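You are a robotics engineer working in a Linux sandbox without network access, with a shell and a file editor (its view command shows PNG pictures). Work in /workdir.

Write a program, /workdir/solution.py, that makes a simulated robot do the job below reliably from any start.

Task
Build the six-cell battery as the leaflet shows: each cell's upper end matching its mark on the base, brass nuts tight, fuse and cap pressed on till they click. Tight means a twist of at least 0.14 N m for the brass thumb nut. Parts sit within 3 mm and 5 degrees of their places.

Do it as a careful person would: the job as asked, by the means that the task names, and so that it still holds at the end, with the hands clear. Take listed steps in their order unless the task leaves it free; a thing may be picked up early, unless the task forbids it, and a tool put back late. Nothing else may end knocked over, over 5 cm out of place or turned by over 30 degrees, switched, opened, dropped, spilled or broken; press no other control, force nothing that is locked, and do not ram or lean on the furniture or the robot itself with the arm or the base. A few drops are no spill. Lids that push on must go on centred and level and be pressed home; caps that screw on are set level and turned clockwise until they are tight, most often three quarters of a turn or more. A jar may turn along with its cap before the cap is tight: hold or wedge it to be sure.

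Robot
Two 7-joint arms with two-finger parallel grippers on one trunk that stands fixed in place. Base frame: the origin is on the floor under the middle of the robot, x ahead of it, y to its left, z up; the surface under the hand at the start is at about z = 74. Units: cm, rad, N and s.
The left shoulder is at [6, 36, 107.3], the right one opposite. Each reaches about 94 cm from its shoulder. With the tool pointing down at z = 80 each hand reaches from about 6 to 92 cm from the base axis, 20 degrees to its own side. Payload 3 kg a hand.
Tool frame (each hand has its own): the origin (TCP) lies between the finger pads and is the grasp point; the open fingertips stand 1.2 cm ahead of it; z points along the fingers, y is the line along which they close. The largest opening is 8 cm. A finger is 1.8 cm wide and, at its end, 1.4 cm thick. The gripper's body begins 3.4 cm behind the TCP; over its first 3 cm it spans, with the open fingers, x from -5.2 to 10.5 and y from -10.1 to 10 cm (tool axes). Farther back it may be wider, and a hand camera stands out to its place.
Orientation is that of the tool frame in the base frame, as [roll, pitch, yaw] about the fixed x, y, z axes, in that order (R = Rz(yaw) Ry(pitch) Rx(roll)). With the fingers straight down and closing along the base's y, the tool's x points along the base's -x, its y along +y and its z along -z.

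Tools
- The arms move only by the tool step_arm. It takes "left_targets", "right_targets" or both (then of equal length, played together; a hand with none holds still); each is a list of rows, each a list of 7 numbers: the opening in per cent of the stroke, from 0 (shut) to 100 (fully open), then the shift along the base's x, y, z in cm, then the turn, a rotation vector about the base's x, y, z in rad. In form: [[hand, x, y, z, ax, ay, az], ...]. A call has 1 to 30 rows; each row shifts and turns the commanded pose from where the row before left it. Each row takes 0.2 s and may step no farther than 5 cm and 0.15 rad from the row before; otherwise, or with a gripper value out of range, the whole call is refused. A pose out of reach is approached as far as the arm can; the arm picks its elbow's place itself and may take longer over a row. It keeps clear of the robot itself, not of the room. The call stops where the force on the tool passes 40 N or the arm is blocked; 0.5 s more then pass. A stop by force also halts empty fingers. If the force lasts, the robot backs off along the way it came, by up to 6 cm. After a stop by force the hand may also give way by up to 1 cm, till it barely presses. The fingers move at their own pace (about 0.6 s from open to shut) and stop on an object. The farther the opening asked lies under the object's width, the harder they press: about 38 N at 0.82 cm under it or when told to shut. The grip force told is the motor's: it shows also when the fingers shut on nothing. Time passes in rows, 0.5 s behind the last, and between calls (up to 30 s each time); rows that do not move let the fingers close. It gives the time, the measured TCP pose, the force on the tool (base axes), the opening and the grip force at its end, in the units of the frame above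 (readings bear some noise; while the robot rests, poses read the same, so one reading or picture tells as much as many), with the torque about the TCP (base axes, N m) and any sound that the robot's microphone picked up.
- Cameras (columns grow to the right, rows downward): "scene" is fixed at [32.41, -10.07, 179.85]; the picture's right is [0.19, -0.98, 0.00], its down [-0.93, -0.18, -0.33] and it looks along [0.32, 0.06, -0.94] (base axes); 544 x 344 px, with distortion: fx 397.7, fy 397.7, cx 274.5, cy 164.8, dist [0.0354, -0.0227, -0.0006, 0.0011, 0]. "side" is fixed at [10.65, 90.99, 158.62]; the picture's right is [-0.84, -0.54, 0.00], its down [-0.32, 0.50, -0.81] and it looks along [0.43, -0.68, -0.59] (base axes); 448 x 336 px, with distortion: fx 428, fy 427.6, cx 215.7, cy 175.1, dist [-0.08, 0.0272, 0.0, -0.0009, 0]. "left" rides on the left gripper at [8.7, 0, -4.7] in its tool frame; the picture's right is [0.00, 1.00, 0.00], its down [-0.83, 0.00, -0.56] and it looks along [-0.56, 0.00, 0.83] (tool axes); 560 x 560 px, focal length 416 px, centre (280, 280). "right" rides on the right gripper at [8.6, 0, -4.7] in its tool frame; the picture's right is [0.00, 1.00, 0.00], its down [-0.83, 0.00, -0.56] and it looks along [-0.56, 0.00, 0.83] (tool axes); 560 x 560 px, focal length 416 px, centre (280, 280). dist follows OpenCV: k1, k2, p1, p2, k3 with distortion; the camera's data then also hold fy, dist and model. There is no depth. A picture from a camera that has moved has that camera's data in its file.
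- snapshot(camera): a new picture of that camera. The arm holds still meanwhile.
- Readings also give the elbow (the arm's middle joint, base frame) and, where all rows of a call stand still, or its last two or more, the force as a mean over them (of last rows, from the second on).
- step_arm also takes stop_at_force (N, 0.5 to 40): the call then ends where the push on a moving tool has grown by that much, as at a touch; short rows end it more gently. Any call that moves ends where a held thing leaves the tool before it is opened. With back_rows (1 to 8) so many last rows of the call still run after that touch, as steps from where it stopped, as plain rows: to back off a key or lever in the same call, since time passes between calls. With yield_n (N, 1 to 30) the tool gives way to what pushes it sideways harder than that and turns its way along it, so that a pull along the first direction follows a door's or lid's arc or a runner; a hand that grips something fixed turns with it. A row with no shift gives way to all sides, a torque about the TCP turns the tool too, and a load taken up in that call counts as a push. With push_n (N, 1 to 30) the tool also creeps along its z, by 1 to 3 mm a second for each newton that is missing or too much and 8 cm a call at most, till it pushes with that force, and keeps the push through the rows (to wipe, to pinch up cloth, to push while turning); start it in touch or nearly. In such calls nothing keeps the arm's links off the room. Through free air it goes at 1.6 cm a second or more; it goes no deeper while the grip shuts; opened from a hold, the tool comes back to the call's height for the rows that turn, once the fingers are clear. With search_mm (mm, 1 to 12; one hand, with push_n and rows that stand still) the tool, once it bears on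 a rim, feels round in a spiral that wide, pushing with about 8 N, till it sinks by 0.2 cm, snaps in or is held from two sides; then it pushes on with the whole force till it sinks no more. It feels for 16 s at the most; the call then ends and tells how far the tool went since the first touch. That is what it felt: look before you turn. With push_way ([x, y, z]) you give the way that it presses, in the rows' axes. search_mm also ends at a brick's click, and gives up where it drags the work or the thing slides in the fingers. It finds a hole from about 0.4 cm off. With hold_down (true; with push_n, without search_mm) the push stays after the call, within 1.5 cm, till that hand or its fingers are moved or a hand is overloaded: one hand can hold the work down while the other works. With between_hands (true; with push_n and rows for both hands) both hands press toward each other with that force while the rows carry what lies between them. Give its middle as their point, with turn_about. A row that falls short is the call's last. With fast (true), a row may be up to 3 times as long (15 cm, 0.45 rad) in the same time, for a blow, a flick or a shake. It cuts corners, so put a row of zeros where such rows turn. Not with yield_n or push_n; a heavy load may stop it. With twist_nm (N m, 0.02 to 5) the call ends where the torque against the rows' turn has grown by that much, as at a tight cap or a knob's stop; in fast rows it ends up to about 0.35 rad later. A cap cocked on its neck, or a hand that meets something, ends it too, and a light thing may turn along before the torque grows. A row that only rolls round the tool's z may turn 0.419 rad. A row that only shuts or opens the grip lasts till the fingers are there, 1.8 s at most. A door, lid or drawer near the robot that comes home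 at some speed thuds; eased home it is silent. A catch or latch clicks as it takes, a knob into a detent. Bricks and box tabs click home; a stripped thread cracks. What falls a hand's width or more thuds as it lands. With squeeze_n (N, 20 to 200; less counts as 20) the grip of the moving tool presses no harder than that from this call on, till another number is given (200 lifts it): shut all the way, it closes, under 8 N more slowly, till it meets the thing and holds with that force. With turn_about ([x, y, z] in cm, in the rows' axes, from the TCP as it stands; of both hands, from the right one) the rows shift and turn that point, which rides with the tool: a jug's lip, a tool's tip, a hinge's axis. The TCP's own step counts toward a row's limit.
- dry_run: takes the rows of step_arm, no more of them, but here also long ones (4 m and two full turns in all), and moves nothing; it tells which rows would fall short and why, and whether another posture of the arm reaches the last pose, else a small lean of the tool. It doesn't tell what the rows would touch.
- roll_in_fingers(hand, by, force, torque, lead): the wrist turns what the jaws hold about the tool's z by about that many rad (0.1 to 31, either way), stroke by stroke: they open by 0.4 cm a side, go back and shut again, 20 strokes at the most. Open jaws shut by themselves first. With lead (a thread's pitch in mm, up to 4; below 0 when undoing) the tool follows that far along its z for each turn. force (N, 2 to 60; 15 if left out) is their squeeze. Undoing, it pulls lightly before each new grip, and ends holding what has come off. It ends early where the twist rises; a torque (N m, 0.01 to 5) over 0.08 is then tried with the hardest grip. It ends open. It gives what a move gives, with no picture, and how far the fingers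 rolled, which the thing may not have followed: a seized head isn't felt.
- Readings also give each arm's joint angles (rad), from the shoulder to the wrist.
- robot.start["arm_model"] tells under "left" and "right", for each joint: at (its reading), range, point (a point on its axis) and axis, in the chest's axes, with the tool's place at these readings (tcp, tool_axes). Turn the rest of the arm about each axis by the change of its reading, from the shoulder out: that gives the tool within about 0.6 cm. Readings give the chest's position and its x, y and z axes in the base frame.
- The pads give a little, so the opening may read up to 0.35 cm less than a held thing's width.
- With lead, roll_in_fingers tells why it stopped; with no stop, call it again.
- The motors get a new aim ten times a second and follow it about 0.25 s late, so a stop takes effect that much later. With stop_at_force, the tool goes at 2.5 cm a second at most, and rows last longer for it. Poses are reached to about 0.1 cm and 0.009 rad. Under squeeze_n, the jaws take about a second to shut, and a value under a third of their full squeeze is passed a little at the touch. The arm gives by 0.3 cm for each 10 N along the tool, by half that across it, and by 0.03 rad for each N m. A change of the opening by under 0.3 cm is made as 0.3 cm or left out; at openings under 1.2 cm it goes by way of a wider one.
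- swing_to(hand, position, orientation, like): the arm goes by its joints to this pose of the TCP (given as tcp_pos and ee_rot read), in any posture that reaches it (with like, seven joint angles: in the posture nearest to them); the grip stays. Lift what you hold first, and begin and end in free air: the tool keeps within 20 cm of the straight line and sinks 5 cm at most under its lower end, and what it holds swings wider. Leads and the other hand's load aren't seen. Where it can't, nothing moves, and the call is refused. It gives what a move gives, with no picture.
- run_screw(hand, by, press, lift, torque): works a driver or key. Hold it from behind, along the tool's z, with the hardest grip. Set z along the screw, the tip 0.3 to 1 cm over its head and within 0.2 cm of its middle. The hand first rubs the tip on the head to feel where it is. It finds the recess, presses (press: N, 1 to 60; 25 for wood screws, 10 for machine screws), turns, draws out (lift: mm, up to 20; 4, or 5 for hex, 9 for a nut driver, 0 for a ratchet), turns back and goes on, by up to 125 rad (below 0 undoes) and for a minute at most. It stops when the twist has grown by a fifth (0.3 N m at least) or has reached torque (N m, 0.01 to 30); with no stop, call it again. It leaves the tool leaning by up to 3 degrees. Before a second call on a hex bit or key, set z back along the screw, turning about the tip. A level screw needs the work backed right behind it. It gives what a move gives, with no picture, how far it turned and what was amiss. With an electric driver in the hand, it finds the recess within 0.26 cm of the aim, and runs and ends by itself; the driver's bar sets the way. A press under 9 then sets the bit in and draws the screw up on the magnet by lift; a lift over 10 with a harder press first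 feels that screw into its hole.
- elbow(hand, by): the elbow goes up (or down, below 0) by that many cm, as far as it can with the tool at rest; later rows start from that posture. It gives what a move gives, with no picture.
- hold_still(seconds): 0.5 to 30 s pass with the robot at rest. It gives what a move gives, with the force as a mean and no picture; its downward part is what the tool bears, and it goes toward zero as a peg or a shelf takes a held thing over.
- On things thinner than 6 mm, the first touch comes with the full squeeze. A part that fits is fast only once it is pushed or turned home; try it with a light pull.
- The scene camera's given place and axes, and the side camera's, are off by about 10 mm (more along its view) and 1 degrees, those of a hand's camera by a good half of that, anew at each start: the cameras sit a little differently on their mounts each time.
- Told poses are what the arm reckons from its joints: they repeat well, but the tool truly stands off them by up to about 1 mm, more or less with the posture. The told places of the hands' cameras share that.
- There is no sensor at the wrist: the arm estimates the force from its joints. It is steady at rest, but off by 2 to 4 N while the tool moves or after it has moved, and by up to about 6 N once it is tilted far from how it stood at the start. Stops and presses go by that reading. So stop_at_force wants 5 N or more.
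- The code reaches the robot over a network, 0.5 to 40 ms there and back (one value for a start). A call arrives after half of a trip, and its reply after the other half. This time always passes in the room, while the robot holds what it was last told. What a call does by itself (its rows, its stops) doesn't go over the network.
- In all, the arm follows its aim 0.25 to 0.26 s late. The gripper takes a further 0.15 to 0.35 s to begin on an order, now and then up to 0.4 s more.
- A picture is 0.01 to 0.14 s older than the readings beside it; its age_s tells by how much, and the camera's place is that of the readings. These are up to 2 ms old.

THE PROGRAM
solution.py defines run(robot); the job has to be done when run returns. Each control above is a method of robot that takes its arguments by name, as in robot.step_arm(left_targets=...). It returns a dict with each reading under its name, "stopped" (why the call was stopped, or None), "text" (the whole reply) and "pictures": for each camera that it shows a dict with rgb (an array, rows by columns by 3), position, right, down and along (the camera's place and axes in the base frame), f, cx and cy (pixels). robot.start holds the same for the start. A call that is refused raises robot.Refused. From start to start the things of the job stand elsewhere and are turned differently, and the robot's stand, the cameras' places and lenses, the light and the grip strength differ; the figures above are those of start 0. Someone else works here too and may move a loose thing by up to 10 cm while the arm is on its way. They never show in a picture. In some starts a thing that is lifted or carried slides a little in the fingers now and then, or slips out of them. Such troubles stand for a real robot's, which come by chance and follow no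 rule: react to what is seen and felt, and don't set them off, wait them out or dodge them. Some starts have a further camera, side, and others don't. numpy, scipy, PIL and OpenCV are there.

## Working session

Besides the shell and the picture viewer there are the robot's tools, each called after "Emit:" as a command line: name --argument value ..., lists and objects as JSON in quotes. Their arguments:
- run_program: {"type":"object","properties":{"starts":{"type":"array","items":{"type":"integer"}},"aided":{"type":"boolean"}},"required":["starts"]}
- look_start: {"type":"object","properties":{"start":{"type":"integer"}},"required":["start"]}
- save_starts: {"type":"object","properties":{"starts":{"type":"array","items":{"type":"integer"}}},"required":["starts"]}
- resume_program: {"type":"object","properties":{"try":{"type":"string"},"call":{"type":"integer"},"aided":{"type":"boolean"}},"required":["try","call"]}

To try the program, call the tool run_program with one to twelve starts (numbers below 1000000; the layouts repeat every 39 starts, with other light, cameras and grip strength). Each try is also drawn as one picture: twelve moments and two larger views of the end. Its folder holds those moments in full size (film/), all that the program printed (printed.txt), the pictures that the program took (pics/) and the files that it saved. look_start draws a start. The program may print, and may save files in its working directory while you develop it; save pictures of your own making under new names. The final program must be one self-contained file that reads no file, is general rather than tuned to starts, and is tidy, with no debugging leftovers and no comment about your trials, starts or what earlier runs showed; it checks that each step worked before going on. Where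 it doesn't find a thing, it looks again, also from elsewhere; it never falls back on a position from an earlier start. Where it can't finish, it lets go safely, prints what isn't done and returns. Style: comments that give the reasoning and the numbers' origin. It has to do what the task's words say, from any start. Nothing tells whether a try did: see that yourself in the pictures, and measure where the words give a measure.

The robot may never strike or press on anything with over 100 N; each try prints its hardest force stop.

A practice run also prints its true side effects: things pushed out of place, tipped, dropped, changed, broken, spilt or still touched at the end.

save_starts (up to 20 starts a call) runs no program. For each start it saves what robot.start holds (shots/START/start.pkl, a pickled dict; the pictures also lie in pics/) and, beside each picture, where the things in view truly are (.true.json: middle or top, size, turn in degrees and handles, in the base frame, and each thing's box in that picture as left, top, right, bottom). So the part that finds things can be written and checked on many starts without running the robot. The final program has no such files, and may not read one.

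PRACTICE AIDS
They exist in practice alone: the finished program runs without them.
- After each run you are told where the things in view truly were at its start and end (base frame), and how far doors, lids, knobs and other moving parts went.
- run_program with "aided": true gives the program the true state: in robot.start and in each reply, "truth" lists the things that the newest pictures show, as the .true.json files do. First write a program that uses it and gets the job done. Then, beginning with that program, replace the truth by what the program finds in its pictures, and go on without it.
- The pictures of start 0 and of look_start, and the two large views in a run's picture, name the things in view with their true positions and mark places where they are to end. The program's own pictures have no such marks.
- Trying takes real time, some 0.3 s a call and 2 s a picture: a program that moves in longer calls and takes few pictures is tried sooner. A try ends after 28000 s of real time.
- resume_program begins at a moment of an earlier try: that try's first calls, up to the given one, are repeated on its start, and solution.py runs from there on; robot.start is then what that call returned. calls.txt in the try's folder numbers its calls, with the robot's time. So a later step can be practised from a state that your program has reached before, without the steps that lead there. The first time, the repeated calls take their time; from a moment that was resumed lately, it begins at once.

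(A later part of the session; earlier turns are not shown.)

```bash
cd /workdir && cat src/a_geometry.py src/b_vision.py
```

```text
import copy
import itertools

import cv2
import numpy as np
from scipy.spatial import cKDTree
from scipy.spatial.transform import Rotation

# ---------------------------------------------------------------------------
# Geometry. Lengths are in cm, angles in rad, poses are 4 x 4 matrices.
# ---------------------------------------------------------------------------

EX, EY, EZ = np.eye(3)
DEG = np.pi / 180


def unit(v):
    return v / np.maximum(np.linalg.norm(v, axis=-1, keepdims=True), 1e-12)


def wrap(angle):
    return (angle + np.pi) % (2 * np.pi) - np.pi


def turn(rotvec):
    return cv2.Rodrigues(np.asarray(rotvec, float))[0]


def rotvec_of(axes):
    return Rotation.from_matrix(axes).as_rotvec()


def pose(place=(0, 0, 0), axes=None):
    result = np.eye(4)
    result[:3, 3] = place
    if axes is not None:
        result[:3, :3] = axes
    return result


def level(place, yaw):
    return pose(place, turn(EZ * yaw))


def inverse(p):
    return pose(-p[:3, :3].T @ p[:3, 3], p[:3, :3].T)


def apply(p, points):
    return np.asarray(points, float) @ p[:3, :3].T + p[:3, 3]


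def shifted(p, shift):
    return pose(p[:3, 3] + shift, p[:3, :3])


def nudged(p, step):
    """The pose moved by step = (shift, rotation vector), in its own axes."""
    return p @ pose(step[:3], turn(step[3:]))


def difference(a, b):
    """The step that nudges pose a to pose b."""
    d = inverse(a) @ b
    return np.r_[d[:3, 3], rotvec_of(d[:3, :3])]


def yaw_of(p):
    return np.arctan2(p[1, 0], p[0, 0])


def tilt_of(p):
    return np.arccos(np.clip(p[2, 2], -1, 1))


def distance(a, b):
    return float(np.linalg.norm(np.asarray(a, float) - b))


# ---------------------------------------------------------------------------
# Pictures and colours
# ---------------------------------------------------------------------------

# Each paint: hue (degrees, middle and half width), range of saturation and range of
# brightness, all after dividing by the table top's colour as the same camera sees it.
PAINTS = {
    'orange': ((23, 8), (0.58, 1.1), (0.25, 9)),
    'red': ((0, 11), (0.48, 1.1), (0.15, 9)),
    'brass': ((43, 9), (0.52, 1.1), (0.20, 9)),
    'green': ((133, 27), (0.28, 1.1), (0.12, 9)),
    'blue': ((220, 12), (0.42, 1.1), (0.18, 9)),
    'purple': ((272, 18), (0.28, 1.1), (0.18, 9)),
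    'wood': ((37, 11), (0.22, 0.60), (0.20, 9)),
    'black': (None, (-1, 0.40), (-1, 0.42)),
    'grey': ((220, 40), (0.05, 0.22), (0.50, 9)),
    'metal': (None, (-1, 0.25), (0.30, 9)),
}


def ramp(value, low, high, soft):
    """1 well inside low..high, 0 well outside, one half on the limits."""
    return np.clip(np.minimum(value - low, high - value) / soft + 0.5, 0, 1)


def likeness(colours, paint):
    """How much balanced colours (an array of rows x columns x 3) look like a paint."""
    hue, saturation, value = np.moveaxis(cv2.cvtColor(colours, cv2.COLOR_RGB2HSV), -1, 0)
    hues, saturations, values = PAINTS[paint]
    result = ramp(saturation, *saturations, 0.06) * ramp(value, *values, 0.1)
    if hues:
        result *= ramp((hue - hues[0] + 180) % 360 - 180, -hues[1], hues[1], 5)
    return result


# A hand camera's told pose in its tool's frame: the mean over many starts' readings.
CAMERA = pose((8.572, 0, -4.748), turn(-0.5975 * EY) @ turn(np.pi / 2 * EZ))


def table_colour(images):
    """The commonest bright colour: the table top, which fills most of any view from above."""
    pixels = np.log(np.concatenate([rgb[::8, ::8].reshape(-1, 3) for rgb in images]) + 1.0)
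    bright = pixels[pixels.mean(1) > np.percentile(pixels.mean(1), 40)]
    colour = np.median(bright, axis=0)
    for _ in range(4):
        colour = np.median(bright[np.ptp(bright - colour, axis=1) < 0.15], axis=0)
    return np.exp(colour).astype(np.float32)


class Camera:
    """What is learnt about a hand camera: its mount's error and its idea of white."""

    def __init__(self):
        self.mount = np.eye(4)
        self.white = np.full(3, 160, np.float32)


class View:
    """A hand camera's picture, its told pose, and its pose after the mount's correction."""

    def __init__(self, picture, camera, solids=()):
        axes = np.column_stack([picture[k] for k in ('right', 'down', 'along')])
        self.told = pose(picture['position'], Rotation.from_matrix(axes).as_matrix())
        self.camera = camera
        self.f = picture['f']
        # The told centre counts from the picture's corner, arrays from the first pixel's middle.
        self.centre = np.array([picture['cx'], picture['cy']]) - 0.5
        self.rgb = picture['rgb']
        self.size = np.array(self.rgb.shape[1::-1])
        self.solids = list(solids)

    @property
    def tool(self):
        return self.told @ inverse(CAMERA)

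    @property
    def pose(self):
        return self.told @ self.camera.mount

    def project(self, points):
        local = apply(inverse(self.pose), points)
        return self.centre + self.f * local[..., :2] / np.maximum(local[..., 2:], 1e-3)

    def ray(self, pixels):
        xy = (np.asarray(pixels, float) - self.centre) / self.f
        return unit(np.concatenate([xy, np.ones_like(xy[..., :1])], -1) @ self.pose[:3, :3].T)

    def at_height(self, pixels, z):
        eye, ray = self.pose[:3, 3], self.ray(pixels)
        return eye + ray * (z - eye[2]) / np.minimum(ray[..., 2:], -1e-3)

    def inside(self, pixels, margin=2):
        return np.all((pixels > margin) & (pixels < self.size - 1 - margin), axis=-1)

    def colours(self, pixels):
        """Balanced colours at an array (rows x columns x 2) of pixel places."""
        return cv2.remap(self.rgb, pixels.astype(np.float32), None, cv2.INTER_LINEAR,
                         borderMode=cv2.BORDER_REPLICATE) / self.camera.white

    def sees(self, points, solids=()):
        """Which points lie in the picture with no finger, nor any of solids, in front."""
        free = self.inside(self.project(points))
        for solid in [*self.solids, *solids]:
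            free &= ~blocks(solid, points, self.pose[:3, 3])
        return free


# ---------------------------------------------------------------------------
# Shapes: every part is a few upright prisms, with rims (holes, prints) on their tops
# ---------------------------------------------------------------------------

def outline(length, width, radius=0.0, at=(0, 0), spacing=0.25):
    """Points round a rectangle with rounded corners, and the outward normals there."""
    points, normals = [], []
    half = np.array([length, width]) / 2 - radius
    for k, corner in enumerate([(1, 1), (-1, 1), (-1, -1), (1, -1)]):
        count = max(int(radius * np.pi / 2 / spacing), 3) if radius else 0
        for angle in (k + (np.arange(count) + 0.5) / max(count, 1)) * np.pi / 2:
            normal = np.array([np.cos(angle), np.sin(angle)])
            points.append(half * corner + radius * normal)
            normals.append(normal)
        normal = np.round([-np.sin(k * np.pi / 2), np.cos(k * np.pi / 2)])
        along = np.array([-normal[1], normal[0]])
        span = 2 * half[k % 2]
        count = max(int(span / spacing), 2) if span > 1e-6 else 0
        for s in (np.arange(count) + 0.5) / max(count, 1) * span:
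            points.append(half * corner + radius * normal + s * along)
            normals.append(normal)
    return np.array(points) + at, np.array(normals)


def circle(diameter, at=(0, 0)):
    return outline(diameter, diameter, diameter / 2, at, spacing=min(0.2, diameter / 6))


class Prism:
    def __init__(self, paint, length, width, low, high, radius=0.0, at=(0, 0), rims=(),
                 spacing=0.25):
        self.paint, self.low, self.high, self.radius, self.rims = paint, low, high, radius, rims
        self.points, self.normals = outline(length, width, radius, at, spacing)
        self.spacing = spacing
        self.corners = at + np.array([(1, 1), (-1, 1), (-1, -1), (1, -1)]) * (
            np.array([length, width]) / 2 - radius)
        # For hiding what is behind it, eight sides are near enough to any outline.
        sides = np.array([(np.cos(a), np.sin(a), 0) for a in np.arange(8) * np.pi / 4])
        self.planes = np.vstack([sides, EZ, -EZ])
        self.offsets = np.r_[(self.corners @ sides[:, :2].T).max(0) + radius, high, -low]

    def moved(self, x, z):
        other = copy.copy(self)
        other.low, other.high = self.low + z, self.high + z
        other.points, other.corners = self.points + (x, 0), self.corners + (x, 0)
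        other.rims = [(points + (x, 0), normals) for points, normals in self.rims]
        other.offsets = self.offsets + self.planes @ (x, 0, z)
        return other

    def faces(self, spacing):
        """Rows of (point, outward normal) all over the prism, but not within its rims."""
        def within(xy, points, normals, margin):
            return np.all(xy @ normals.T < np.sum(points * normals, axis=1) + margin, axis=1)

        def spread(low, high):
            count = int((high - low) / spacing) + 1
            return low + (np.arange(count) + 0.5) / count * (high - low)

        xy = np.array(list(itertools.product(*map(spread, self.points.min(0), self.points.max(0)))))
        xy = xy[within(xy, self.points, self.normals, -0.05)]
        for rim in self.rims:
            xy = xy[~within(xy, *rim, 0.1)]
        rows = [np.c_[xy, np.tile([z, 0, 0, up], (len(xy), 1))] for z, up in ((self.high, 1), (self.low, -1))]
        side = np.c_[self.points, self.normals][::max(int(spacing / self.spacing), 1)]
        rows += [np.insert(side, (2, 4), (z, 0), axis=1) for z in spread(self.low, self.high)]
        return np.vstack(rows)

    def solid(self, where, margin=0.0):
        planes = self.planes @ where[:3, :3].T
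        return planes, self.offsets + planes @ where[:3, 3] + margin

    def edges(self, eye):
        """Rows of (point, tangent, way into the painted face, 1 if on the silhouette)."""
        rows = []

        def add(xy, z, normals, inward, outer):
            n = np.c_[normals, np.zeros(len(xy))]
            rows.append(np.c_[xy, np.full(len(xy), z), np.cross(EZ, n), inward(n),
                              np.broadcast_to(outer, len(xy))])

        facing = np.sum(self.normals * (eye[:2] - self.points), axis=1) > 0
        for z, out in ((self.high, 1), (self.low, -1)):
            if (eye[2] - z) * out > 0:
                add(self.points, z, self.normals, lambda n: -n, ~facing)
            else:
                add(self.points[facing], z, self.normals[facing], lambda n: 0 * n - out * EZ, 1)
        if eye[2] > self.high:
            for points, normals in self.rims:
                add(points, self.high, normals, lambda n: n, 0)
        # The two upright lines where the sides turn away from the eye.
        way = self.corners - eye[:2]
        reach = np.linalg.norm(way, axis=1)
        heights = np.arange(self.low + 0.15, self.high - 0.1, 0.25)
        if reach.min() > self.radius + 0.3 and len(heights) > 2 and facing.any():
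            ahead = np.arctan2(*way.mean(0)[::-1])
            bearing = wrap(np.arctan2(way[:, 1], way[:, 0]) - ahead)
            for side in (1, -1):
                grazing = side * bearing + np.arcsin(self.radius / reach)
                k = grazing.argmax()
                angle = ahead + side * (grazing[k] + np.pi / 2)
                normal = np.array([np.cos(angle), np.sin(angle), 0])
                foot = self.corners[k] + self.radius * normal[:2]
                rows.append(np.array([[*foot, z, *EZ, *-normal, 1] for z in heights]))
        return np.vstack(rows)


def rod(paint, diameter, low, high, at=(0, 0), rims=(), spacing=0.2):
    return Prism(paint, diameter, diameter, low, high, diameter / 2, at, rims, spacing)


def blocks(solid, points, eye):
    """Which of the sight lines from points to the eye pass through a convex solid."""
    planes, offsets = solid
    room = offsets - points @ planes.T
    rate = (eye - points) @ planes.T
    when = room / np.where(np.abs(rate) < 1e-9, 1e-9, rate)
    enter = np.where(rate < -1e-9, when, 0).max(-1)
    leave = np.where(rate >= -1e-9, when, 1).min(-1)
    return np.maximum(enter, 0) < np.minimum(leave, 1)


# ---------------------------------------------------------------------------
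# Fitting a shape's edges to pictures
# ---------------------------------------------------------------------------

def find_edges(view, shape, where, reach, hidden_by=()):
    """Search reach cm to both sides of each visible edge point for the edge in the picture.

    Returns rows of (point in the shape's frame, pixel found, normal in the picture,
    weight, offset from the expected pixel)."""
    eye = apply(inverse(where), view.pose[:3, 3])
    own = [prism.solid(where, -0.04) for prism in shape]
    found = [np.zeros((0, 9))]
    for k, prism in enumerate(shape):
        if prism.paint is None:
            continue
        edges = prism.edges(eye)
        edges = edges[view.sees(apply(where, edges[:, :3]), [*own[:k], *own[k + 1:], *hidden_by])]
        if not len(edges):
            continue
        pixel, ahead, inner = (view.project(apply(where, edges[:, :3] + 0.01 * step))
                               for step in (0, edges[:, 3:6], edges[:, 6:9]))
        tangent = unit(ahead - pixel)
        normal = np.c_[tangent[:, 1], -tangent[:, 0]]
        normal *= -np.sign(np.sum(normal * (inner - pixel), axis=1, keepdims=True))
        scale = view.f / np.linalg.norm(edges[:, :3] - eye, axis=1).mean()
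        span = max(reach * scale, 2.0)
        # Half-pixel steps along the normal; three lines side by side lessen the grain.
        steps = np.arange(-int(2 * span) - 6, int(2 * span) + 7) / 2
        lines = (pixel[:, None, None] + normal[:, None, None] * steps[:, None, None]
                 + tangent[:, None, None] * np.array([-1, 0, 1])[:, None])
        profile = view.colours(lines.reshape(len(pixel), -1, 2))
        profile = profile.reshape(len(pixel), -1, 3, 3).mean(2)
        painted = cv2.blur(likeness(profile, prism.paint), (3, 1))
        # The square root lets an edge between two dark colours count as well.
        soft = cv2.GaussianBlur(np.sqrt(profile + 0.02), (5, 1), 1.0)
        slope = np.linalg.norm(soft[:, 7:-5] - soft[:, 5:-7], axis=2)
        within, beyond = painted[:, 2:-10], painted[:, 10:-2]
        score = (np.sqrt(slope) * (0.1 + within) * (1 - 0.8 * beyond * edges[:, 9:])
                 * np.exp(-0.5 * (steps[6:-6] / span) ** 2))
        peak = (slope[:, 1:-1] >= slope[:, :-2]) & (slope[:, 1:-1] >= slope[:, 2:])
        best = (score[:, 1:-1] * peak).argmax(1) + 1
        row = np.arange(len(best))
        before, top, after = (slope[row, best + i] for i in (-1, 0, 1))
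        offset = steps[6 + best] + np.clip(
            0.25 * (after - before) / np.maximum(2 * top - before - after, 1e-6), -0.5, 0.5)
        weight = (np.clip((top - 0.012) / 0.06, 0, 1) * (0.1 + 0.9 * within[row, best])
                  * peak[row, best - 1])
        pixel = pixel + normal * offset[:, None]
        found.append(np.c_[edges[:, :3], pixel, normal, weight * view.inside(pixel), offset])
    return np.vstack(found)


def edge_equations(view, where, found):
    """Misses in pixels, and their derivatives by a nudge of the shape and of the camera."""
    to_camera = inverse(view.pose) @ where
    local = apply(to_camera, found[:, :3])
    flat = local[:, :2] / local[:, 2:]
    normal = found[:, 5:7]
    miss = np.sum((view.centre + view.f * flat - found[:, 3:5]) * normal, axis=1)
    by_point = view.f / local[:, 2:] * np.c_[normal, -np.sum(normal * flat, axis=1)]
    in_shape = by_point @ to_camera[:3, :3]
    return (miss, np.c_[in_shape, np.cross(found[:, :3], in_shape)],
            -np.c_[by_point, np.cross(local, by_point)])


def fit(shape, views, guess, spread, reaches=(1.0, 0.5, 0.25, 0.1, 0.05), hidden_by=(),
        with_mount=False):
    """The pose at which the shape's edges lie on the views' edges, and the share that do.

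    spread tells how far the guess may be off along and about the shape's own axes.
    with_mount also corrects the camera's mount, which all the views share."""
    where, camera = guess, views[0].camera
    # The mount is told to be off by some 6 mm, more along its view, and 0.6 degrees.
    prior = 1 / np.r_[spread, 0.6, 0.6, 1.0, [0.012] * 3] ** 2
    free = 12 if with_mount else 6
    for reach in reaches:
        found = [find_edges(view, shape, where, reach, hidden_by) for view in views]
        for _ in range(4):
            parts = [edge_equations(view, where, f) for view, f in zip(views, found)]
            miss, by_shape, by_camera = (np.concatenate(p) for p in zip(*parts))
            weight = np.concatenate(found)[:, 7]
            if weight.sum() < 5:
                return guess, 0.0
            # Cauchy weights, as wide as the better half of the misses.
            width = max(np.median(np.abs(miss[weight > 0.5 * weight.max()])) * 1.5, 0.4)
            weight = weight / (width ** 2 + miss ** 2) / 4
            slopes = np.c_[by_shape, by_camera][:, :free]
            off = np.r_[difference(guess, where), difference(np.eye(4), camera.mount)][:free]
            step = -np.linalg.solve((slopes.T * weight) @ slopes + np.diag(prior[:free]),
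                                    slopes.T @ (weight * miss) + prior[:free] * off)
            where = nudged(where, step[:6])
            if with_mount:
                camera.mount = nudged(camera.mount, step[6:])
    return where, float(np.mean((np.abs(miss) < 1.0) & (np.concatenate(found)[:, 7] > 0.25)))
```

```bash
cd /workdir && cat src/c_parts.py src/d_find.py
```

```text
# ---------------------------------------------------------------------------
# The kit, as measured in close-up pictures. In each part's frame z is up from its
# underside, and x runs from the battery's + end to its - end.
# ---------------------------------------------------------------------------

POST_X, POST_TOP = 8.2, 10.8
CELL_X = np.arange(6) * 2.4 - 6
SOCKET_X, FUSE_X = -4.0, 3.2
POST_HOLES = [circle(0.56, (x, 0)) for x in (-POST_X, POST_X)]


def cell_shape(bottom, top):
    return [rod(bottom, 2.1, 0.08, 1.1), rod('green', 2.1, 1.1, 5.9), rod(top, 2.1, 5.9, 6.9),
            rod(top, 1.9, 6.95, 7.0, rims=[circle(0.96)])]


SHAPES = {
    'base': [Prism('orange', 19.2, 5.2, 0.2, 1.0, 0.6, rims=[outline(1.8, 0.9, 0, (x, -2.0)) for x in CELL_X]),
             *[rod('metal', 0.5, 1.0, POST_TOP - 0.1, (x, 0)) for x in (-POST_X, POST_X)]],
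    'link strip': [Prism('blue', 18, 2.8, 0, 0.6, 0.3,
                         rims=POST_HOLES + [outline(3.8, 1.2, 0.45, (x, 0)) for x in (-4.8, 0, 4.8)])],
    'black holder': [Prism('black', 18, 2.8, 0, 1.2, 0.3,
                           rims=POST_HOLES + [circle(2.17, (x, 0)) for x in CELL_X])],
    'grey holder': [Prism('grey', 18, 2.8, 0, 1.2, 0.3,
                          rims=POST_HOLES + [circle(1.58, (x, 0)) for x in CELL_X])],
    'contact board': [Prism('green', 18, 2.8, 0, 0.2, 0.3,
                            rims=POST_HOLES + [outline(0.84, 1.4, 0, (x, 0)) for x in (-6.4, 6.4)]),
                      Prism('brass', 1.6, 0.84, 0.2, 2.0, 0.05, (SOCKET_X, 0), spacing=0.15),
                      Prism('black', 3.6, 1.4, 0.2, 1.7, 0.1, (FUSE_X, 0))],
    'cover': [Prism('orange', 18.4, 3.2, 0, 1.0, 0.5,
                    rims=POST_HOLES + [outline(1.72, 0.95, 0, (SOCKET_X, 0)), outline(3.76, 1.52, 0, (FUSE_X, 0))])],
    'plus cell': cell_shape('black', 'red'),
    'minus cell': cell_shape('red', 'black'),
    'nut': [rod('brass', 1.88, 1.14, 1.2, rims=[circle(0.61)], spacing=0.1),
            rod('brass', 1.98, 0.38, 1.12, spacing=0.15), rod('brass', 1.3, 0, 0.38, spacing=0.15)],
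    'cap': [Prism('red', 2.15, 1.35, 0.03, 1.56, 0.17, spacing=0.12)],
    # The fuse is described lying flat, with its blades along +y.
    'fuse': [Prism('purple', 2.85, 1.95, 0.03, 0.87, 0.05, (0, -0.6), spacing=0.15),
             *[Prism('metal', 0.8, 1.2, 0.39, 0.51, 0, (x, 1.0), spacing=0.15) for x in (-0.8, 0.8)]],
}
STRIPS = ('link strip', 'black holder', 'grey holder', 'contact board', 'cover')
CELLS = ('plus cell', 'minus cell')
ROUND = (*CELLS, 'nut')
# These look different end for end.
ONE_WAY = ('base', 'contact board', 'cover', 'fuse')
FACES = {name: [prism.faces(0.25) for prism in shape] for name, shape in SHAPES.items()}
SURFACE = {name: np.vstack(faces)[:, :3] for name, faces in FACES.items()}
# The middle of each part's main body.
MIDDLE = {name: np.r_[shape[0].corners.mean(0), {'nut': 0.6, **dict.fromkeys(CELLS, 3.5)}.get(
    name, (shape[0].low + shape[0].high) / 2)] for name, shape in SHAPES.items()}
# ---------------------------------------------------------------------------
# Finding the parts
# ---------------------------------------------------------------------------

TABLE = 74.0
# Maps of the bench: rows run along x, columns along y.
MAP_CORNER, MAP_STEP, MAP_SIZE = np.array([24.0, -63.0]), 0.3, (290, 440)

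# What gives a part away from above: its paint, and the length, width and height of that patch.
SIGNS = {
    'base': ('orange', 19.2, 5.2, 1.0),
    'link strip': ('blue', 18, 2.8, 0.6),
    'black holder': ('black', 18, 2.8, 1.2),
    'grey holder': ('grey', 18, 2.8, 1.2),
    'contact board': ('green', 18, 2.4, 0.2),
    'cover': ('orange', 18.4, 3.2, 1.0),
    'plus cell': ('red', 2.0, 2.0, 6.6),
    'minus cell': ('black', 2.0, 2.0, 6.6),
    'nut': ('brass', 1.8, 1.8, 0.9),
    'cap': ('red', 2.2, 1.5, 1.1),
    'fuse': ('purple', 2.9, 2.0, 0.6),
}
# The least score that counts as a find; a clear view scores twice that.
FOUND = {**dict.fromkeys(SHAPES, 0.33), 'contact board': 0.28, 'plus cell': 0.2, 'minus cell': 0.14}
# Parts lie on the table, on 0.6 cm boards, or (strips) on the tray's 1.4 cm rails.
SHELVES = (0, 0.6, 1.4)


def on_map(view, image, z):
    """An image of a view, as it would lie on the level plane at height z."""
    camera = np.array([[view.f, 0, view.centre[0]], [0, view.f, view.centre[1]], [0, 0, 1]])
    plane = np.column_stack([MAP_STEP * EY, MAP_STEP * EX, np.r_[MAP_CORNER, z] - view.pose[:3, 3]])
    return cv2.warpPerspective(image, camera @ view.pose[:3, :3].T @ plane, MAP_SIZE[::-1],
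                               flags=cv2.INTER_LINEAR | cv2.WARP_INVERSE_MAP)


def past_fingers(view):
    """An image that is 1 where the view looks past the fingers."""
    pixels = np.stack(np.meshgrid(*[np.linspace(3, n - 4, 70) for n in view.size]), -1)
    free = view.sees(view.pose[:3, 3] + 30 * view.ray(pixels)).astype(np.float32)
    return cv2.resize(cv2.erode(free, np.ones((3, 3))), tuple(view.size))


def paint_maps(views, paint, heights):
    """For each height over the table, the share of the views that see the paint at each place."""
    sums = np.zeros((len(heights), *MAP_SIZE, 2), np.float32)
    for view in views:
        free = past_fingers(view)
        image = np.dstack([likeness(view.rgb / view.camera.white, paint) * free, free])
        sums += [on_map(view, image, TABLE + height) for height in heights]
    return sums[..., 0] / np.maximum(sums[..., 1], 2)


def proposals(views, name, count):
    """The poses, likeliest first, where the part's paint fills its patch and ends round it."""
    paint, length, width, height = SIGNS[name]
    shelves = SHELVES[:3 if name in STRIPS else 2]
    half = int(length / 2 / MAP_STEP) + 5
    x, y = np.mgrid[-half:half + 1, -half:half + 1] * MAP_STEP
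    best, found = np.zeros(MAP_SIZE, np.float32), np.zeros((*MAP_SIZE, 2))
    images = paint_maps(views, paint, np.add(shelves, height))
    for yaw in np.arange(0, np.pi, 1.3 / length) if length > width else [0]:
        along, across = x * np.cos(yaw) + y * np.sin(yaw), y * np.cos(yaw) - x * np.sin(yaw)
        outside = np.maximum(np.abs(along) - length / 2, np.abs(across) - width / 2)
        patch, ring = outside < 0, (outside > 0.4) & (outside < 1.2)
        kernel = patch / patch.sum() - ring / ring.sum()
        if name == 'grey holder':
            # Furniture may be the same grey, but has no row of holes.
            holes = np.hypot(along[..., None] - CELL_X, across[..., None]).min(-1) < 0.7
            kernel += 0.7 * (patch / patch.sum() - holes / holes.sum())
        for shelf, image in zip(shelves, images):
            score = cv2.filter2D(image, -1, kernel)
            found[score > best] = shelf, yaw
            best = np.maximum(best, score)
    floor = max(0.08, 0.3 * best.max())
    while count and best.max() > floor:
        peak = np.unravel_index(best.argmax(), MAP_SIZE)
        shelf, yaw = found[peak]
        middle = np.r_[MAP_CORNER + MAP_STEP * np.array(peak), TABLE + shelf]
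        yield level(middle, yaw) @ pose(-MIDDLE[name] * (1, 1, 0))
        cv2.circle(best, (int(peak[1]), int(peak[0])), int((1.3 + length / 4) / MAP_STEP), 0, -1)
        count -= 1


def painted_share(name, views, where, hidden_by=()):
    """How much of the part's surface shows its own paint, if the part is there."""
    shape, shares = SHAPES[name], [np.zeros(1)]
    solids = [prism.solid(where, -0.04) for prism in shape]
    for k, faces in enumerate(FACES[name]):
        faces = faces[::len(SURFACE[name]) // 400 + 1]
        points, normals = apply(where, faces[:, :3]), faces[:, 3:] @ where[:3, :3].T
        for view in views:
            seen = points[np.sum(unit(view.pose[:3, 3] - points) * normals, axis=1) > 0.3]
            seen = seen[view.sees(seen, [*solids[:k], *solids[k + 1:], *hidden_by])]
            if len(seen):
                shares.append(likeness(view.colours(view.project(seen)[None]), shape[k].paint)[0])
    return float(np.concatenate(shares).mean())


def best_views(views, name, where, hidden_by=(), count=5):
    """The views that show a part largest and whole."""
    points = apply(where, SURFACE[name][::len(SURFACE[name]) // 30])
    merit = [view.sees(points, hidden_by).mean() ** 2 / distance(view.pose[:3, 3], where[:3, 3]) for view in views]
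    return [views[k] for k in np.argsort(merit)[::-1][:count] if merit[k] > 0.2 * max(merit)]


def about_middle(name, where, rotvec):
    return where @ pose(MIDDLE[name]) @ pose(axes=turn(rotvec)) @ pose(-MIDDLE[name])


def other_guesses(name, guess):
    """Where else to start a fit: a shelf higher or lower, turned, or leaning on some edge."""
    guesses = [shifted(guess, EZ * z) for z in (-0.6, 0.6) if guess[2, 3] + z > TABLE - 0.4]
    if name in STRIPS:
        guesses += [about_middle(name, guess, EX * roll) for roll in (0.3, -0.3, 0.6, -0.6)]
    if name in ('cap', 'fuse'):
        guesses += [about_middle(name, guess, EZ * yaw) for yaw in (0.8, -0.8, 1.6)]
    if name in ('cap', 'fuse', 'nut'):
        guesses += [about_middle(name, guess, turn(EZ * bearing) @ EX * 0.5) for bearing in np.arange(6) * np.pi / 3]
    return guesses


def match(name, views, guess, reach=0.5, hidden_by=(), thorough=True):
    """The part's pose within reach cm of a guess, and a score from 0 to 1 for edges and paint.

    Edges that run side by side are easily taken for each other, so the lean stays fixed
    while the search is wide, and a thorough search starts from several guesses."""
    views = best_views(views, name, guess, hidden_by)
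    best = guess, 0.0
    if not views:
        return best
    spin = 0.001 if name in ROUND else 0.3
    tip = 0.003 if name in (*CELLS, 'base') else 0.1
    for start in [guess, *other_guesses(name, guess)][:None if thorough else 1]:
        rough = fit(SHAPES[name], views, start, [reach] * 3 + [1e-4, 0.2 if name in STRIPS else 1e-4, spin],
                    reach * np.array([1, 0.6, 0.35]), hidden_by)[0]
        for flip in (0, np.pi)[:1 + (name in ONE_WAY)]:
            where, share = fit(SHAPES[name], views, about_middle(name, rough, flip * EZ),
                               [0.2, 0.2, 0.2, tip, tip, spin], (0.15, 0.07), hidden_by)
            # Lying level is by far the commonest, so a lean has to earn its place.
            score = share * painted_share(name, views, where, hidden_by) * (1 - 0.2 * min(tilt_of(where), 1))
            best = max(best, (where, score), key=lambda result: result[1])
        if best[1] > 2 * FOUND[name]:
            break
    return best


class Part:
    def __init__(self, name, where):
        self.name, self.pose = name, where

    @property
    def middle(self):
        return apply(self.pose, MIDDLE[self.name])

    @property
    def points(self):
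        return apply(self.pose, SURFACE[self.name])

    def solids(self, margin=0.1):
        shape = [rod(None, 2.1, 0, 7)] if self.name in CELLS else SHAPES[self.name]
        return [prism.solid(self.pose, margin) for prism in shape]

    def gap(self, points):
        """The least distance from this part's surface to any of the points."""
        return cKDTree(self.points).query(points)[0].min()


def hiding(parts, place):
    """The solids of the tall parts that may stand between a camera and a place."""
    return [solid for part in parts if part.name in CELLS and 1.5 < distance(part.middle[:2], place[:2]) < 15
            for solid in part.solids()]


def search(name, views, count, known):
    """Up to count parts of a kind that are not among the known ones."""
    guesses = []
    for guess in proposals(views, name, count + 8):
        middle = apply(guess, MIDDLE[name])
        if all(part.gap(middle) > 1.1 for part in known):
            hidden_by = hiding(known, middle)
            share = painted_share(name, best_views(views, name, guess, hidden_by), guess, hidden_by)
            guesses.append((share, guess, hidden_by))
    guesses = sorted((guess for guess in guesses if guess[0] > 0.15), key=lambda guess: -guess[0])[:count + 2]
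    reach = 1.0 if name in (*STRIPS, 'base') else 0.5
    found = []
    for thorough in (False, True):
        for k, (_, guess, hidden_by) in enumerate(guesses):
            clear = [j for j, (_, score) in enumerate(found) if score > 2 * FOUND[name]]
            if len(clear) < count and k not in clear:
                found[k:k + 1] = [match(name, views, guess, reach, hidden_by, thorough)]
    parts = []
    for where, score in sorted(found, key=lambda result: -result[1]):
        part = Part(name, where)
        part.score = score  #DBG
        if score > FOUND[name] and all(other.gap(part.middle) > 1.1 for other in parts):
            parts.append(part)
    return parts[:count]
```

```bash
cd /workdir && cat src/f_arm.py src/_dbg.py build.py dev.py ds.py tfind.py tview.py exp/survey.py
```

```text
# ---------------------------------------------------------------------------
# The arms
# ---------------------------------------------------------------------------

DOWN = np.diag([-1.0, 1.0, -1.0])
STROKE = 8.0


def tool_axes(yaw, lean=(0, 0, 0)):
    """Fingers down and turned by yaw, then leant by a level rotation vector."""
    return turn(lean) @ turn(EZ * yaw) @ DOWN


def lean_toward(bearing, angle):
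    """The lean that points the fingers by an angle toward a bearing."""
    return angle * np.array([np.sin(bearing), -np.cos(bearing), 0])


def yaw_and_lean(axes):
    swing = np.cross(-EZ, axes[:, 2])
    lean = unit(swing) * np.arccos(np.clip(-axes[2, 2], -1, 1))
    return yaw_of(turn(-lean) @ axes @ DOWN), lean


def finger_solids(tool, width):
    """A box round each finger, a little generous, for what the fingers hide."""
    return [Prism(None, 2.3, 3.0, -3.5, 1.25, 0, (0, side * (width / 2 + 1.45))).solid(tool) for side in (1, -1)]


class Rig:
    """The robot and its newest readings."""

    def __init__(self, robot):
        self.robot, self.readings, self.heard = robot, dict(robot.start), ''

    def call(self, tool, **arguments):
        reply = getattr(self.robot, tool)(**arguments)
        self.readings.update(reply)
        self.heard += reply['text']
        log('   ', tool, {k: (len(v) if 'targets' in k else v) for k, v in arguments.items()}, brief(reply))  #DBG
        return reply


class Arm:
    def __init__(self, rig, side):
        self.rig, self.side = rig, side
        self.sign = 1 if side == 'left' else -1
        self.shoulder = np.array([6, 36 * self.sign, 107.3])
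        self.opening = STROKE
        self.camera = Camera()
        # The tool's readings stand a steady 0.5 mm or so off the camera's told places.
        # Every picture measures that, and all poses here are kept in the camera's terms.
        self.biases = [View(rig.readings['pictures'][side], self.camera).tool[:3, 3] - self.reading('tcp_pos')]
        self.aim = self.pose

    def reading(self, name):
        return np.array(self.rig.readings[f'{self.side}_{name}'])

    @property
    def pose(self):
        return pose(self.reading('tcp_pos') + np.mean(self.biases, axis=0),
                    Rotation.from_euler('xyz', self.reading('ee_rot')).as_matrix())

    @property
    def width(self):
        return float(self.reading('width'))

    def bearing(self, place):
        return np.arctan2(*(place - self.shoulder)[1::-1])

    def wrist_turn(self, target):
        """How far the last joint stands from the middle of its range, near enough.

        That middle is 45 degrees inward of the line from the shoulder."""
        return wrap(yaw_and_lean(target[:3, :3])[0] - self.bearing(target[:3, 3]) + self.sign * 45 * DEG)

    def reach_left(self, target):
        """By how much the wrist's centre stays within the arm's stretch (71.9 by its model).

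        That centre is 20.7 behind the TCP and 8.8 off the tool's axis, toward the shoulder."""
        along, outward = target[:3, 2], unit((target[:3, 3] - self.shoulder) * (1, 1, 0))
        wrist = target[:3, 3] - 20.7 * along - 8.8 * unit(outward - along * (outward @ along))
        return 71.9 - distance(wrist, self.shoulder)

    def path(self, start, end, pace=4.5):
        """Poses from start to end, a row apart; the wrist turns through its range's middle."""
        (yaw, lean), (_, last_lean) = yaw_and_lean(start[:3, :3]), yaw_and_lean(end[:3, :3])
        swing = (self.wrist_turn(end) - self.wrist_turn(start)
                 + self.bearing(end[:3, 3]) - self.bearing(start[:3, 3]))
        shift = end[:3, 3] - start[:3, 3]
        count = int(max(np.linalg.norm(shift) / pace, (abs(swing) + distance(lean, last_lean)) / 0.14)) + 1
        return [pose(start[:3, 3] + s * shift, tool_axes(yaw + s * swing, lean + s * (last_lean - lean)))
                for s in np.arange(1, count + 1) / count]

    def rows(self, poses):
        return [[100 * self.opening / STROKE, *map(float, b[:3, 3] - a[:3, 3]),
                 *map(float, rotvec_of(b[:3, :3] @ a[:3, :3].T))] for a, b in zip([self.aim, *poses], poses)]

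    def follow(self, poses, **options):
        """Play poses row by row. True if nothing stopped the arm on the way."""
        for k in range(0, len(poses), 30):
            rows = self.rows(poses[k:k + 30])
            reply = self.rig.call('step_arm', **{self.side + '_targets': rows}, **options)
            self.aim = poses[k:k + 30][-1]
            # After a stop, or short of a far pose, the robot's own aim is where it stands.
            miss = difference(self.aim, self.pose)
            if reply['stopped'] or np.linalg.norm(miss[:3]) > 0.6 or np.linalg.norm(miss[3:]) > 0.06:
                self.aim = self.pose
                return False
        return True

    def move(self, *targets, pace=4.5, **options):
        poses = [self.aim]
        for target in targets:
            poses += self.path(poses[-1], target, pace)
        return self.follow(poses[1:], **options)

    def settle(self, target, points=((0, 0, 0),), within=0.035):
        """Go to the target so that points of the tool's frame are right from side to side.

        The arm ignores steps under 1 mm and lands with a scatter that its readings show,
        so it goes 4 mm up and back, aiming off by most of its last miss."""
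        self.move(target)
        for _ in range(6):
            if np.linalg.norm((apply(self.pose, points) - apply(target, points))[:, :2], axis=1).max() < within:
                return
            aim = nudged(self.aim, -0.7 * difference(target, self.pose))
            self.follow([shifted(aim, 0.4 * EZ) @ level((0, 0, 0), 0.012), aim])

    def grip(self, opening, **options):
        self.opening = float(np.clip(opening, 0, STROKE))
        self.follow([self.aim], **options)
        return self.width

    def look(self):
        picture = self.rig.robot.snapshot(camera=self.side)['pictures'][self.side]
        view = View(picture, self.camera, finger_solids(self.pose, self.width))
        self.biases.append(view.tool[:3, 3] - self.reading('tcp_pos'))
        keep(self, picture)  #DBG
        return view


import pickle as _pickle, time as _time, re as _re
np.set_printoptions(precision=3, suppress=True, linewidth=200)
_T0 = _time.time()
_KEPT = []
def log(*a):
    with open('log.txt', 'a') as f:
        print(f'{_time.time()-_T0:6.1f}', *a, file=f)
def brief(r):
    t = r.get('text', '')
    extra = [l for l in t.split('\n') if not _re.match(r'(left|right)[_ ]|time_s|chest', l)]
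    return f"t={r.get('time_s')} " + ' '.join(f"{s[0].upper()}{r.get(s+'_tcp_pos')} F{r.get(s+'_ft_force')} w{r.get(s+'_width')}" for s in ('left', 'right')) + ' | ' + ' / '.join(extra)[:700]
def keep(arm, picture):
    _KEPT.append(dict(side=arm.side, pic={k: v for k, v in picture.items() if k != 'rgb'}, tool=arm.pose, width=arm.width, mount=arm.camera.mount.copy(), white=arm.camera.white))
    _pickle.dump(_KEPT, open('kept.pkl', 'wb'))
    log('    picture', len(_KEPT) - 1, arm.side)


import sys,glob
# python3 build.py [experiment.py] [--final]
final='--final' in sys.argv
args=[a for a in sys.argv[1:] if not a.startswith('--')]
parts=[open(f).read() for f in sorted(glob.glob('/workdir/src/[a-y]_*.py'))]
tail="".join(open(a).read() for a in args) if args else open('/workdir/src/z_run.py').read()
if not final: parts.insert(1,open('/workdir/src/_dbg.py').read())
s=''.join(p.rstrip('\n')+'\n\n\n' for p in parts)+tail
if final: s=''.join(l for l in s.splitlines(True) if not l.rstrip().endswith('#DBG'))
open('/workdir/solution.py','w').write(s)
compile(s,'solution.py','exec'); print(len(s.splitlines()),'lines')
import glob,pickle,json,sys,os
exec(''.join(open(f).read() for f in sorted(glob.glob('/workdir/src/[a-y]_*.py'))))
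from mont import mont
np.set_printoptions(precision=3,suppress=True,linewidth=160)
def draw(view,shape,where,scale=2,reach=None,crop=True,hidden=(),img=None):
    im=cv2.resize(view.rgb[:,:,::-1],None,fx=scale,fy=scale,interpolation=cv2.INTER_CUBIC) if img is None else img
    f=find_edges(view,shape,where,reach or 0.05,hidden)
    px=view.project(apply(where,f[:,:3]))
    for p,r in zip(px,f):
        ok=r[7]>0.25 and abs(r[8])<1
        cv2.circle(im,tuple(np.round(((p+0.5)*scale-0.5)*16).astype(int)),12,(0,255,0) if ok else (255,0,255),-1,cv2.LINE_AA,4)
    if crop and len(px):
        lo=np.maximum((px.min(0)-15)*scale,0).astype(int); hi=((px.max(0)+15)*scale).astype(int)
        im=im[lo[1]:hi[1],lo[0]:hi[0]]
    return im
def rectify(view,where,z,xr,yr,res=0.01):
    xs=np.arange(xr[0],xr[1],res); ys=np.arange(yr[1],yr[0],-res)
    X,Y=np.meshgrid(xs,ys); P=np.stack([X,Y,0*X+z],-1)
    px=view.project(apply(where,P)).astype(np.float32)
    return cv2.remap(view.rgb[:,:,::-1].copy(),px,None,cv2.INTER_CUBIC)
def grid(im,xr,yr,res,step=1.0):
    im=im.copy()
    for x in np.arange(np.ceil(xr[0]/step)*step,xr[1],step):
        c=int(round((x-xr[0])/res)); im[::4,min(c,im.shape[1]-1)]=(255,255,0); cv2.putText(im,f'{x:g}',(c+2,10),0,0.35,(255,255,0),1)
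    for y in np.arange(np.ceil(yr[0]/step)*step,yr[1],step):
        r=int(round((yr[1]-y)/res)); im[min(r,im.shape[0]-1),::4]=(255,255,0); cv2.putText(im,f'{y:g}',(2,r-2),0,0.35,(255,255,0),1)
    return im
def loadpic(path):
    d=json.load(open(path+'.json')); d['rgb']=cv2.imread(path+'.png')[:,:,::-1].copy(); return d
def tune(make,par,views,guess,spread,rng=0.12,rounds=2,keys=None,hidden=()):
    par=dict(par); w,q=fit(make(**par),views,guess,spread,hidden_by=hidden)
    for it in range(rounds):
        for k in keys or par:
            vals=par[k]+np.linspace(-rng,rng,13)/(1+it); cs=[]
            for v in vals:
                if v<0 and k.startswith('r'): cs.append(9); continue
                sh=make(**{**par,k:v})
                w2,_=fit(sh,views,w,spread,(0.08,),hidden_by=hidden)
                f=np.vstack([find_edges(V,sh,w2,0.05,hidden) for V in views])
                cs.append(np.sum(f[:,7]*np.minimum(np.abs(f[:,8]),1.5))/f[:,7].sum())
            par[k]=float(vals[np.argmin(cs)])
            w,q=fit(make(**par),views,w,spread,(0.1,0.05),hidden_by=hidden)
    print({k:round(v,3) for k,v in par.items()},'q',round(q,2),'cost',round(min(cs),3),w[:3,3],rotvec_of(w[:3,:3])/DEG)
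    return par,w
def kept(run):
    d=sorted(glob.glob(f'/workdir/runs/{run}*'))[0]
    K=pickle.load(open(d+'/kept.pkl','rb'))
    fs=sorted([f for f in glob.glob(d+'/pics/*_left.png')+glob.glob(d+'/pics/*_right.png')],key=lambda f:int(os.path.basename(f).split('_')[0]))
    fs=fs[-len(K):]; V=[]; cams={'left':Camera(),'right':Camera()}
    for k,f in zip(K,fs):
        p=dict(k['pic'],rgb=cv2.imread(f)[:,:,::-1].copy())
        cams[k['side']].mount=k['mount']; cams[k['side']].white=k.get('white',cams[k['side']].white)
        v=View(p,cams[k['side']],finger_solids(k['tool'],k['width'])); v.side=k['side']; v.width=k['width']; v.file=f; V.append(v)
    return V
from dev import *
TRUTH=pickle.load(open('/workdir/tmp/truth.pkl','rb'))
NAME={'battery base':'base','link strip':'link strip','black cell holder':'black holder','grey cell holder':'grey holder','contact board':'contact board','battery cover':'cover','brass thumb nut':'nut','purple fuse':'fuse','red socket cap':'cap'}
def truth_of(start):
    out=[]
    for t in TRUTH[start%39]:
        n=NAME.get(t['name']) or (('minus cell' if t['tilt']>90 else 'plus cell') if t['name']=='lithium cell' else None)
        if n: out.append((n,t))
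    return out
def starts():
    return sorted(int(d.split('start')[1]) for d in glob.glob('/workdir/runs/0[2-9]*_start*') if os.path.exists(d+'/log.txt') and 'DRY' in open(d+'/log.txt').read() and 'CAL' in open(d+'/log.txt').read())
MOUNTS=pickle.load(open('/workdir/tmp/mounts.pkl','rb'))
def load(start,cal=True):
    d=[d for d in sorted(glob.glob(f'/workdir/runs/0[2-9]*_start{start}')) if 'CAL' in open(d+'/log.txt').read()][0]
    V=kept(os.path.basename(d))
    by={s:[v for v in V if v.side==s] for s in ('left','right')}
    for s,v in by.items():
        v[0].camera.white=table_colour([x.rgb for x in v[:9]])
        if cal and (start,s) in MOUNTS: v[0].camera.mount=MOUNTS[start,s]
    return {s:v[:9] for s,v in by.items()},{s:v[9:] for s,v in by.items()}
from ds import *
import time
names=[a for a in sys.argv[1:] if not a.isdigit()] or ['base',*CELLS,*STRIPS,'nut','cap','fuse']
for s in [int(a) for a in sys.argv[1:] if a.isdigit()] or starts():
    S,C=load(s); V=S['left']+S['right']; t0=time.time(); out=[]; known=[]
    for n in names:
        T=[t for m,t in truth_of(s) if m==n]
        P=search(n,V,len(T),known); known+=P; F=[(p.pose,p.score) for p in P]
        o=[]
        for k,(w,sc) in enumerate(F):
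            c=apply(w,(SURFACE[n].min(0)+SURFACE[n].max(0))/2)
            t=min(T,key=lambda t:distance(t['centre'],c)); d=distance(t['centre'],c)
            dy=wrap(yaw_of(w)-t['yaw']*DEG)/DEG
            if n not in ONE_WAY: dy=(dy+90)%180-90
            if n in ROUND: dy=0
            tt=abs(t['tilt']-90) if n=='fuse' else t['tilt']%180
            bad=d>.35 or abs(dy)>5 or abs(tilt_of(w)/DEG-tt)>6
            if k<len(T): o.append(f"{sc:.2f}"+(f"!d{d:.1f}y{dy:.0f}t{tilt_of(w)/DEG:.0f}/{tt}" if bad else ''))
            elif k==len(T): o.append(f"({sc:.2f}{'s' if d<1 else ''})")
        if len(F)<len(T): o.append('MISSING')
        out.append(n[:4]+' '+','.join(o))
    print(s,' '.join(out),f'{time.time()-t0:.0f}s',flush=True)
from ds import *
rows=[]
for a in sys.argv[1:]:
    s,n,k=a.split(':'); s=int(s)
    S,C=load(s); V=S['left']+S['right']
    t=[t for m,t in truth_of(s) if m==n][int(k)]
    g=level([*t['centre'][:2],t['foot_top_z'][0]],t['yaw']*DEG)
    B=best_views(V,n,g)
    w,q=fit(SHAPES[n],B,g,[.2,.2,.2,.003,.003,.01],(.15,.07)); print(a,t['centre'],difference(g,w)[:3],round(q,2),round(painted_share(n,B,w),2),[np.round(difference(g,p)[:3],1) for p in proposals(V,n,12) if distance(p[:3,3],g[:3,3])<2.5])
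    ims=[]
    for v in B:
        im=draw(v,SHAPES[n],w,5); f=200/max(im.shape[:2]); im=cv2.resize(im,None,fx=f,fy=f,interpolation=cv2.INTER_AREA); o=np.zeros((200,200,3),np.uint8); o[:im.shape[0],:im.shape[1]]=im[:200,:200]; ims.append(o)
    rows.append(np.hstack(ims+[np.zeros((200,200,3),np.uint8)]*(6-len(ims))))
cv2.imwrite('tmp/m.png',np.vstack(rows))
def camera_at(place, yaw, pitch):
    axes = tool_axes(yaw, lean_toward(yaw, pitch))
    return pose(np.array(place) - axes @ CAMERA[:3, 3], axes)
CORNERS=np.array([(x,y,z) for x in (-2.2,2.2) for y in (-10,10) for z in (-3.4,-9.5)]+[(10.6,0,-5.9),(9.6,0,-4.1),(0,0,1.2),(-5.2,0,-3.7)])
def run(robot):
    rig = Rig(robot)
    arms = [Arm(rig, 'left'), Arm(rig, 'right')]
    truth={}
    for arm in arms[::-1]:
        arm.move(shifted(arm.aim, EZ * max(0, 108 - arm.aim[2, 3])), pose([40, 50 * arm.sign, 110], DOWN))
    for arm in arms:
        for x, y, p in [(36,32,4),(36,18,4),(36,4,4),(46,4,-18),(46,18,-18),(46,32,-18),(62,32,-18),(62,18,-18),(62,4,-18)]:
            if not arm.move(camera_at([x, y * arm.sign, 116], 0, p * DEG)): log('SHORT survey',x,y,p)
            arm.look()
        b=[t for t in robot.snapshot(camera='scene')['truth']+robot.start['truth'] if t['name']=='battery base'][0]
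        c=np.array([*b['centre'][:2],77])
        options=[(0,26),(-24,30),(14,34),(-12,24),(-30,26),(0,36),(-34,34)]
        for k,w in enumerate((-145,-100,-50,0,50,100,145)[::arm.sign]):
            for p,d in options[k%3:]+options[:k%3]:
                yaw=arm.bearing(c)-arm.sign*45*DEG+w*DEG
                T=camera_at([0,0,0],yaw,p*DEG); T=shifted(T,c-d*(T@CAMERA)[:3,2])
                P=apply(T,CORNERS)
                if arm.reach_left(T)>2 and abs(arm.wrist_turn(T))<155*DEG and P[:,2].min()>89 and np.all(P[:,0]<77+0.25*(P[:,2]-74)):
                    if not arm.move(T): log('SHORT',w,p,d)
                    arm.look(); log('CAL',arm.side,w,p,d); break
        t=_time.time(); r=robot.dry_run(**{arm.side+'_targets':arm.rows(arm.path(arm.aim,pose([40, 50 * arm.sign, 110], DOWN)))[:30]}); log('DRY',_time.time()-t,r)
        arm.move(at_z(arm.aim,max(arm.aim[2,3],100)),pose([40, 50 * arm.sign, 110], DOWN))
    robot.snapshot(camera='scene')
def at_z(p,z): return shifted(p,EZ*(z-p[2,3]))
```

```bash
cd /workdir && sed -i 's/return cKDTree(self.points).query(points)\[0\].min()/return np.min(cKDTree(self.points).query(points)[0])/' src/d_find.py && time python3 tfind.py
```

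```text
39 base 0.83 plus 0.64,0.59,0.39 minu 0.48,0.48,0.46 link 0.88 blac 0.93 grey MISSING cont 0.41 cove 0.92 nut 0.82,0.73 cap 0.86 fuse 0.79 15s
40 base 0.75 plus 0.49,0.41,0.37 minu 0.34,0.33,0.32 link 0.93 blac 0.89 grey MISSING cont 0.62 cove 0.95 nut 0.76,0.65!d0.5y0t34/0 cap 0.78 fuse 0.87 14s
41 base 0.72 plus 0.52,0.47,0.42 minu 0.32,0.29,0.28 link 0.95 blac 0.94 grey 0.33!d22.8y70t17/18 cont 0.74 cove 0.99 nut 0.72,0.71 cap 0.85 fuse 0.75 11s
42 base 0.75 plus 0.50,0.45,0.42 minu 0.39,0.38,0.37 link 0.87 blac 0.85 grey MISSING cont 0.70 cove 0.93 nut 0.78,0.75 cap 0.37!d72.9y-51t1/0 fuse 0.75 11s
43 base 0.69 plus 0.54,0.47!d0.4y0t0/0,0.46 minu 0.37,0.33,0.31 link 0.84 blac 0.77 grey 0.76 cont 0.63 cove 0.85 nut 0.69,0.41!d0.3y0t6/0 cap 0.86 fuse 0.54 13s
44 base 0.72 plus 0.57,0.46,0.44 minu 0.40,0.37,0.37 link 0.91 blac 0.93 grey MISSING cont 0.68 cove 0.88 nut 0.79,0.71 cap 0.89 fuse 0.79 11s
45 base 0.61 plus 0.42,0.36,0.32 minu 0.27,0.24,0.23 link 0.80 blac 0.67 grey MISSING cont 0.58 cove 0.73 nut 0.69,0.48!d0.5y0t30/0 cap 0.45!d70.9y-68t30/0 fuse 0.74 19s
46 base 0.64 plus 0.46,0.44,0.29 minu 0.35,0.31,0.30 link 0.91 blac 0.92 grey MISSING cont 0.67 cove 0.87 nut 0.69,0.63 cap 0.83 fuse 0.75!d0.1y0t9/3 15s
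47 base 0.68 plus 0.40,0.40,0.39 minu 0.38,0.32,0.32 link 0.92 blac 0.96 grey MISSING cont 0.72 cove 0.87 nut 0.77,0.67 cap 0.83 fuse 0.80 12s
48 base 0.71 plus 0.57,0.45,0.37 minu 0.29,0.29,0.28 link 0.92 blac 0.92 grey MISSING cont 0.74 cove 0.98 nut 0.82,0.74 cap 0.96 fuse 0.79 11s
49 base 0.72 plus 0.62,0.46,0.33 minu 0.40,0.38,0.35 link 0.82 blac 0.65 grey MISSING cont 0.60 cove 0.80 nut 0.73,0.71 cap 0.81 fuse 0.76 15s
50 base 0.64 plus 0.59,0.47,0.42 minu 0.38,0.34,0.32 link 0.82 blac 0.87 grey MISSING cont 0.64 cove 0.92 nut 0.75,0.71 cap 0.89 fuse 0.76 14s
51 base 0.68 plus 0.60,0.44,0.44 minu 0.35,0.32,0.31 link 0.91 blac 0.90 grey 0.88 cont 0.73 cove 0.95 nut 0.76,0.68 cap 0.75 fuse 0.69 9s
52 base 0.78 plus 0.52,0.46,0.37 minu 0.40,0.36,0.34 link 0.75 blac 0.84 grey MISSING cont 0.66 cove 0.92 nut 0.84,0.78 cap 0.51!d74.0y58t3/0 fuse 0.82 13s
real	3m9.661s
user	3m15.562s
sys	0m2.600s
```

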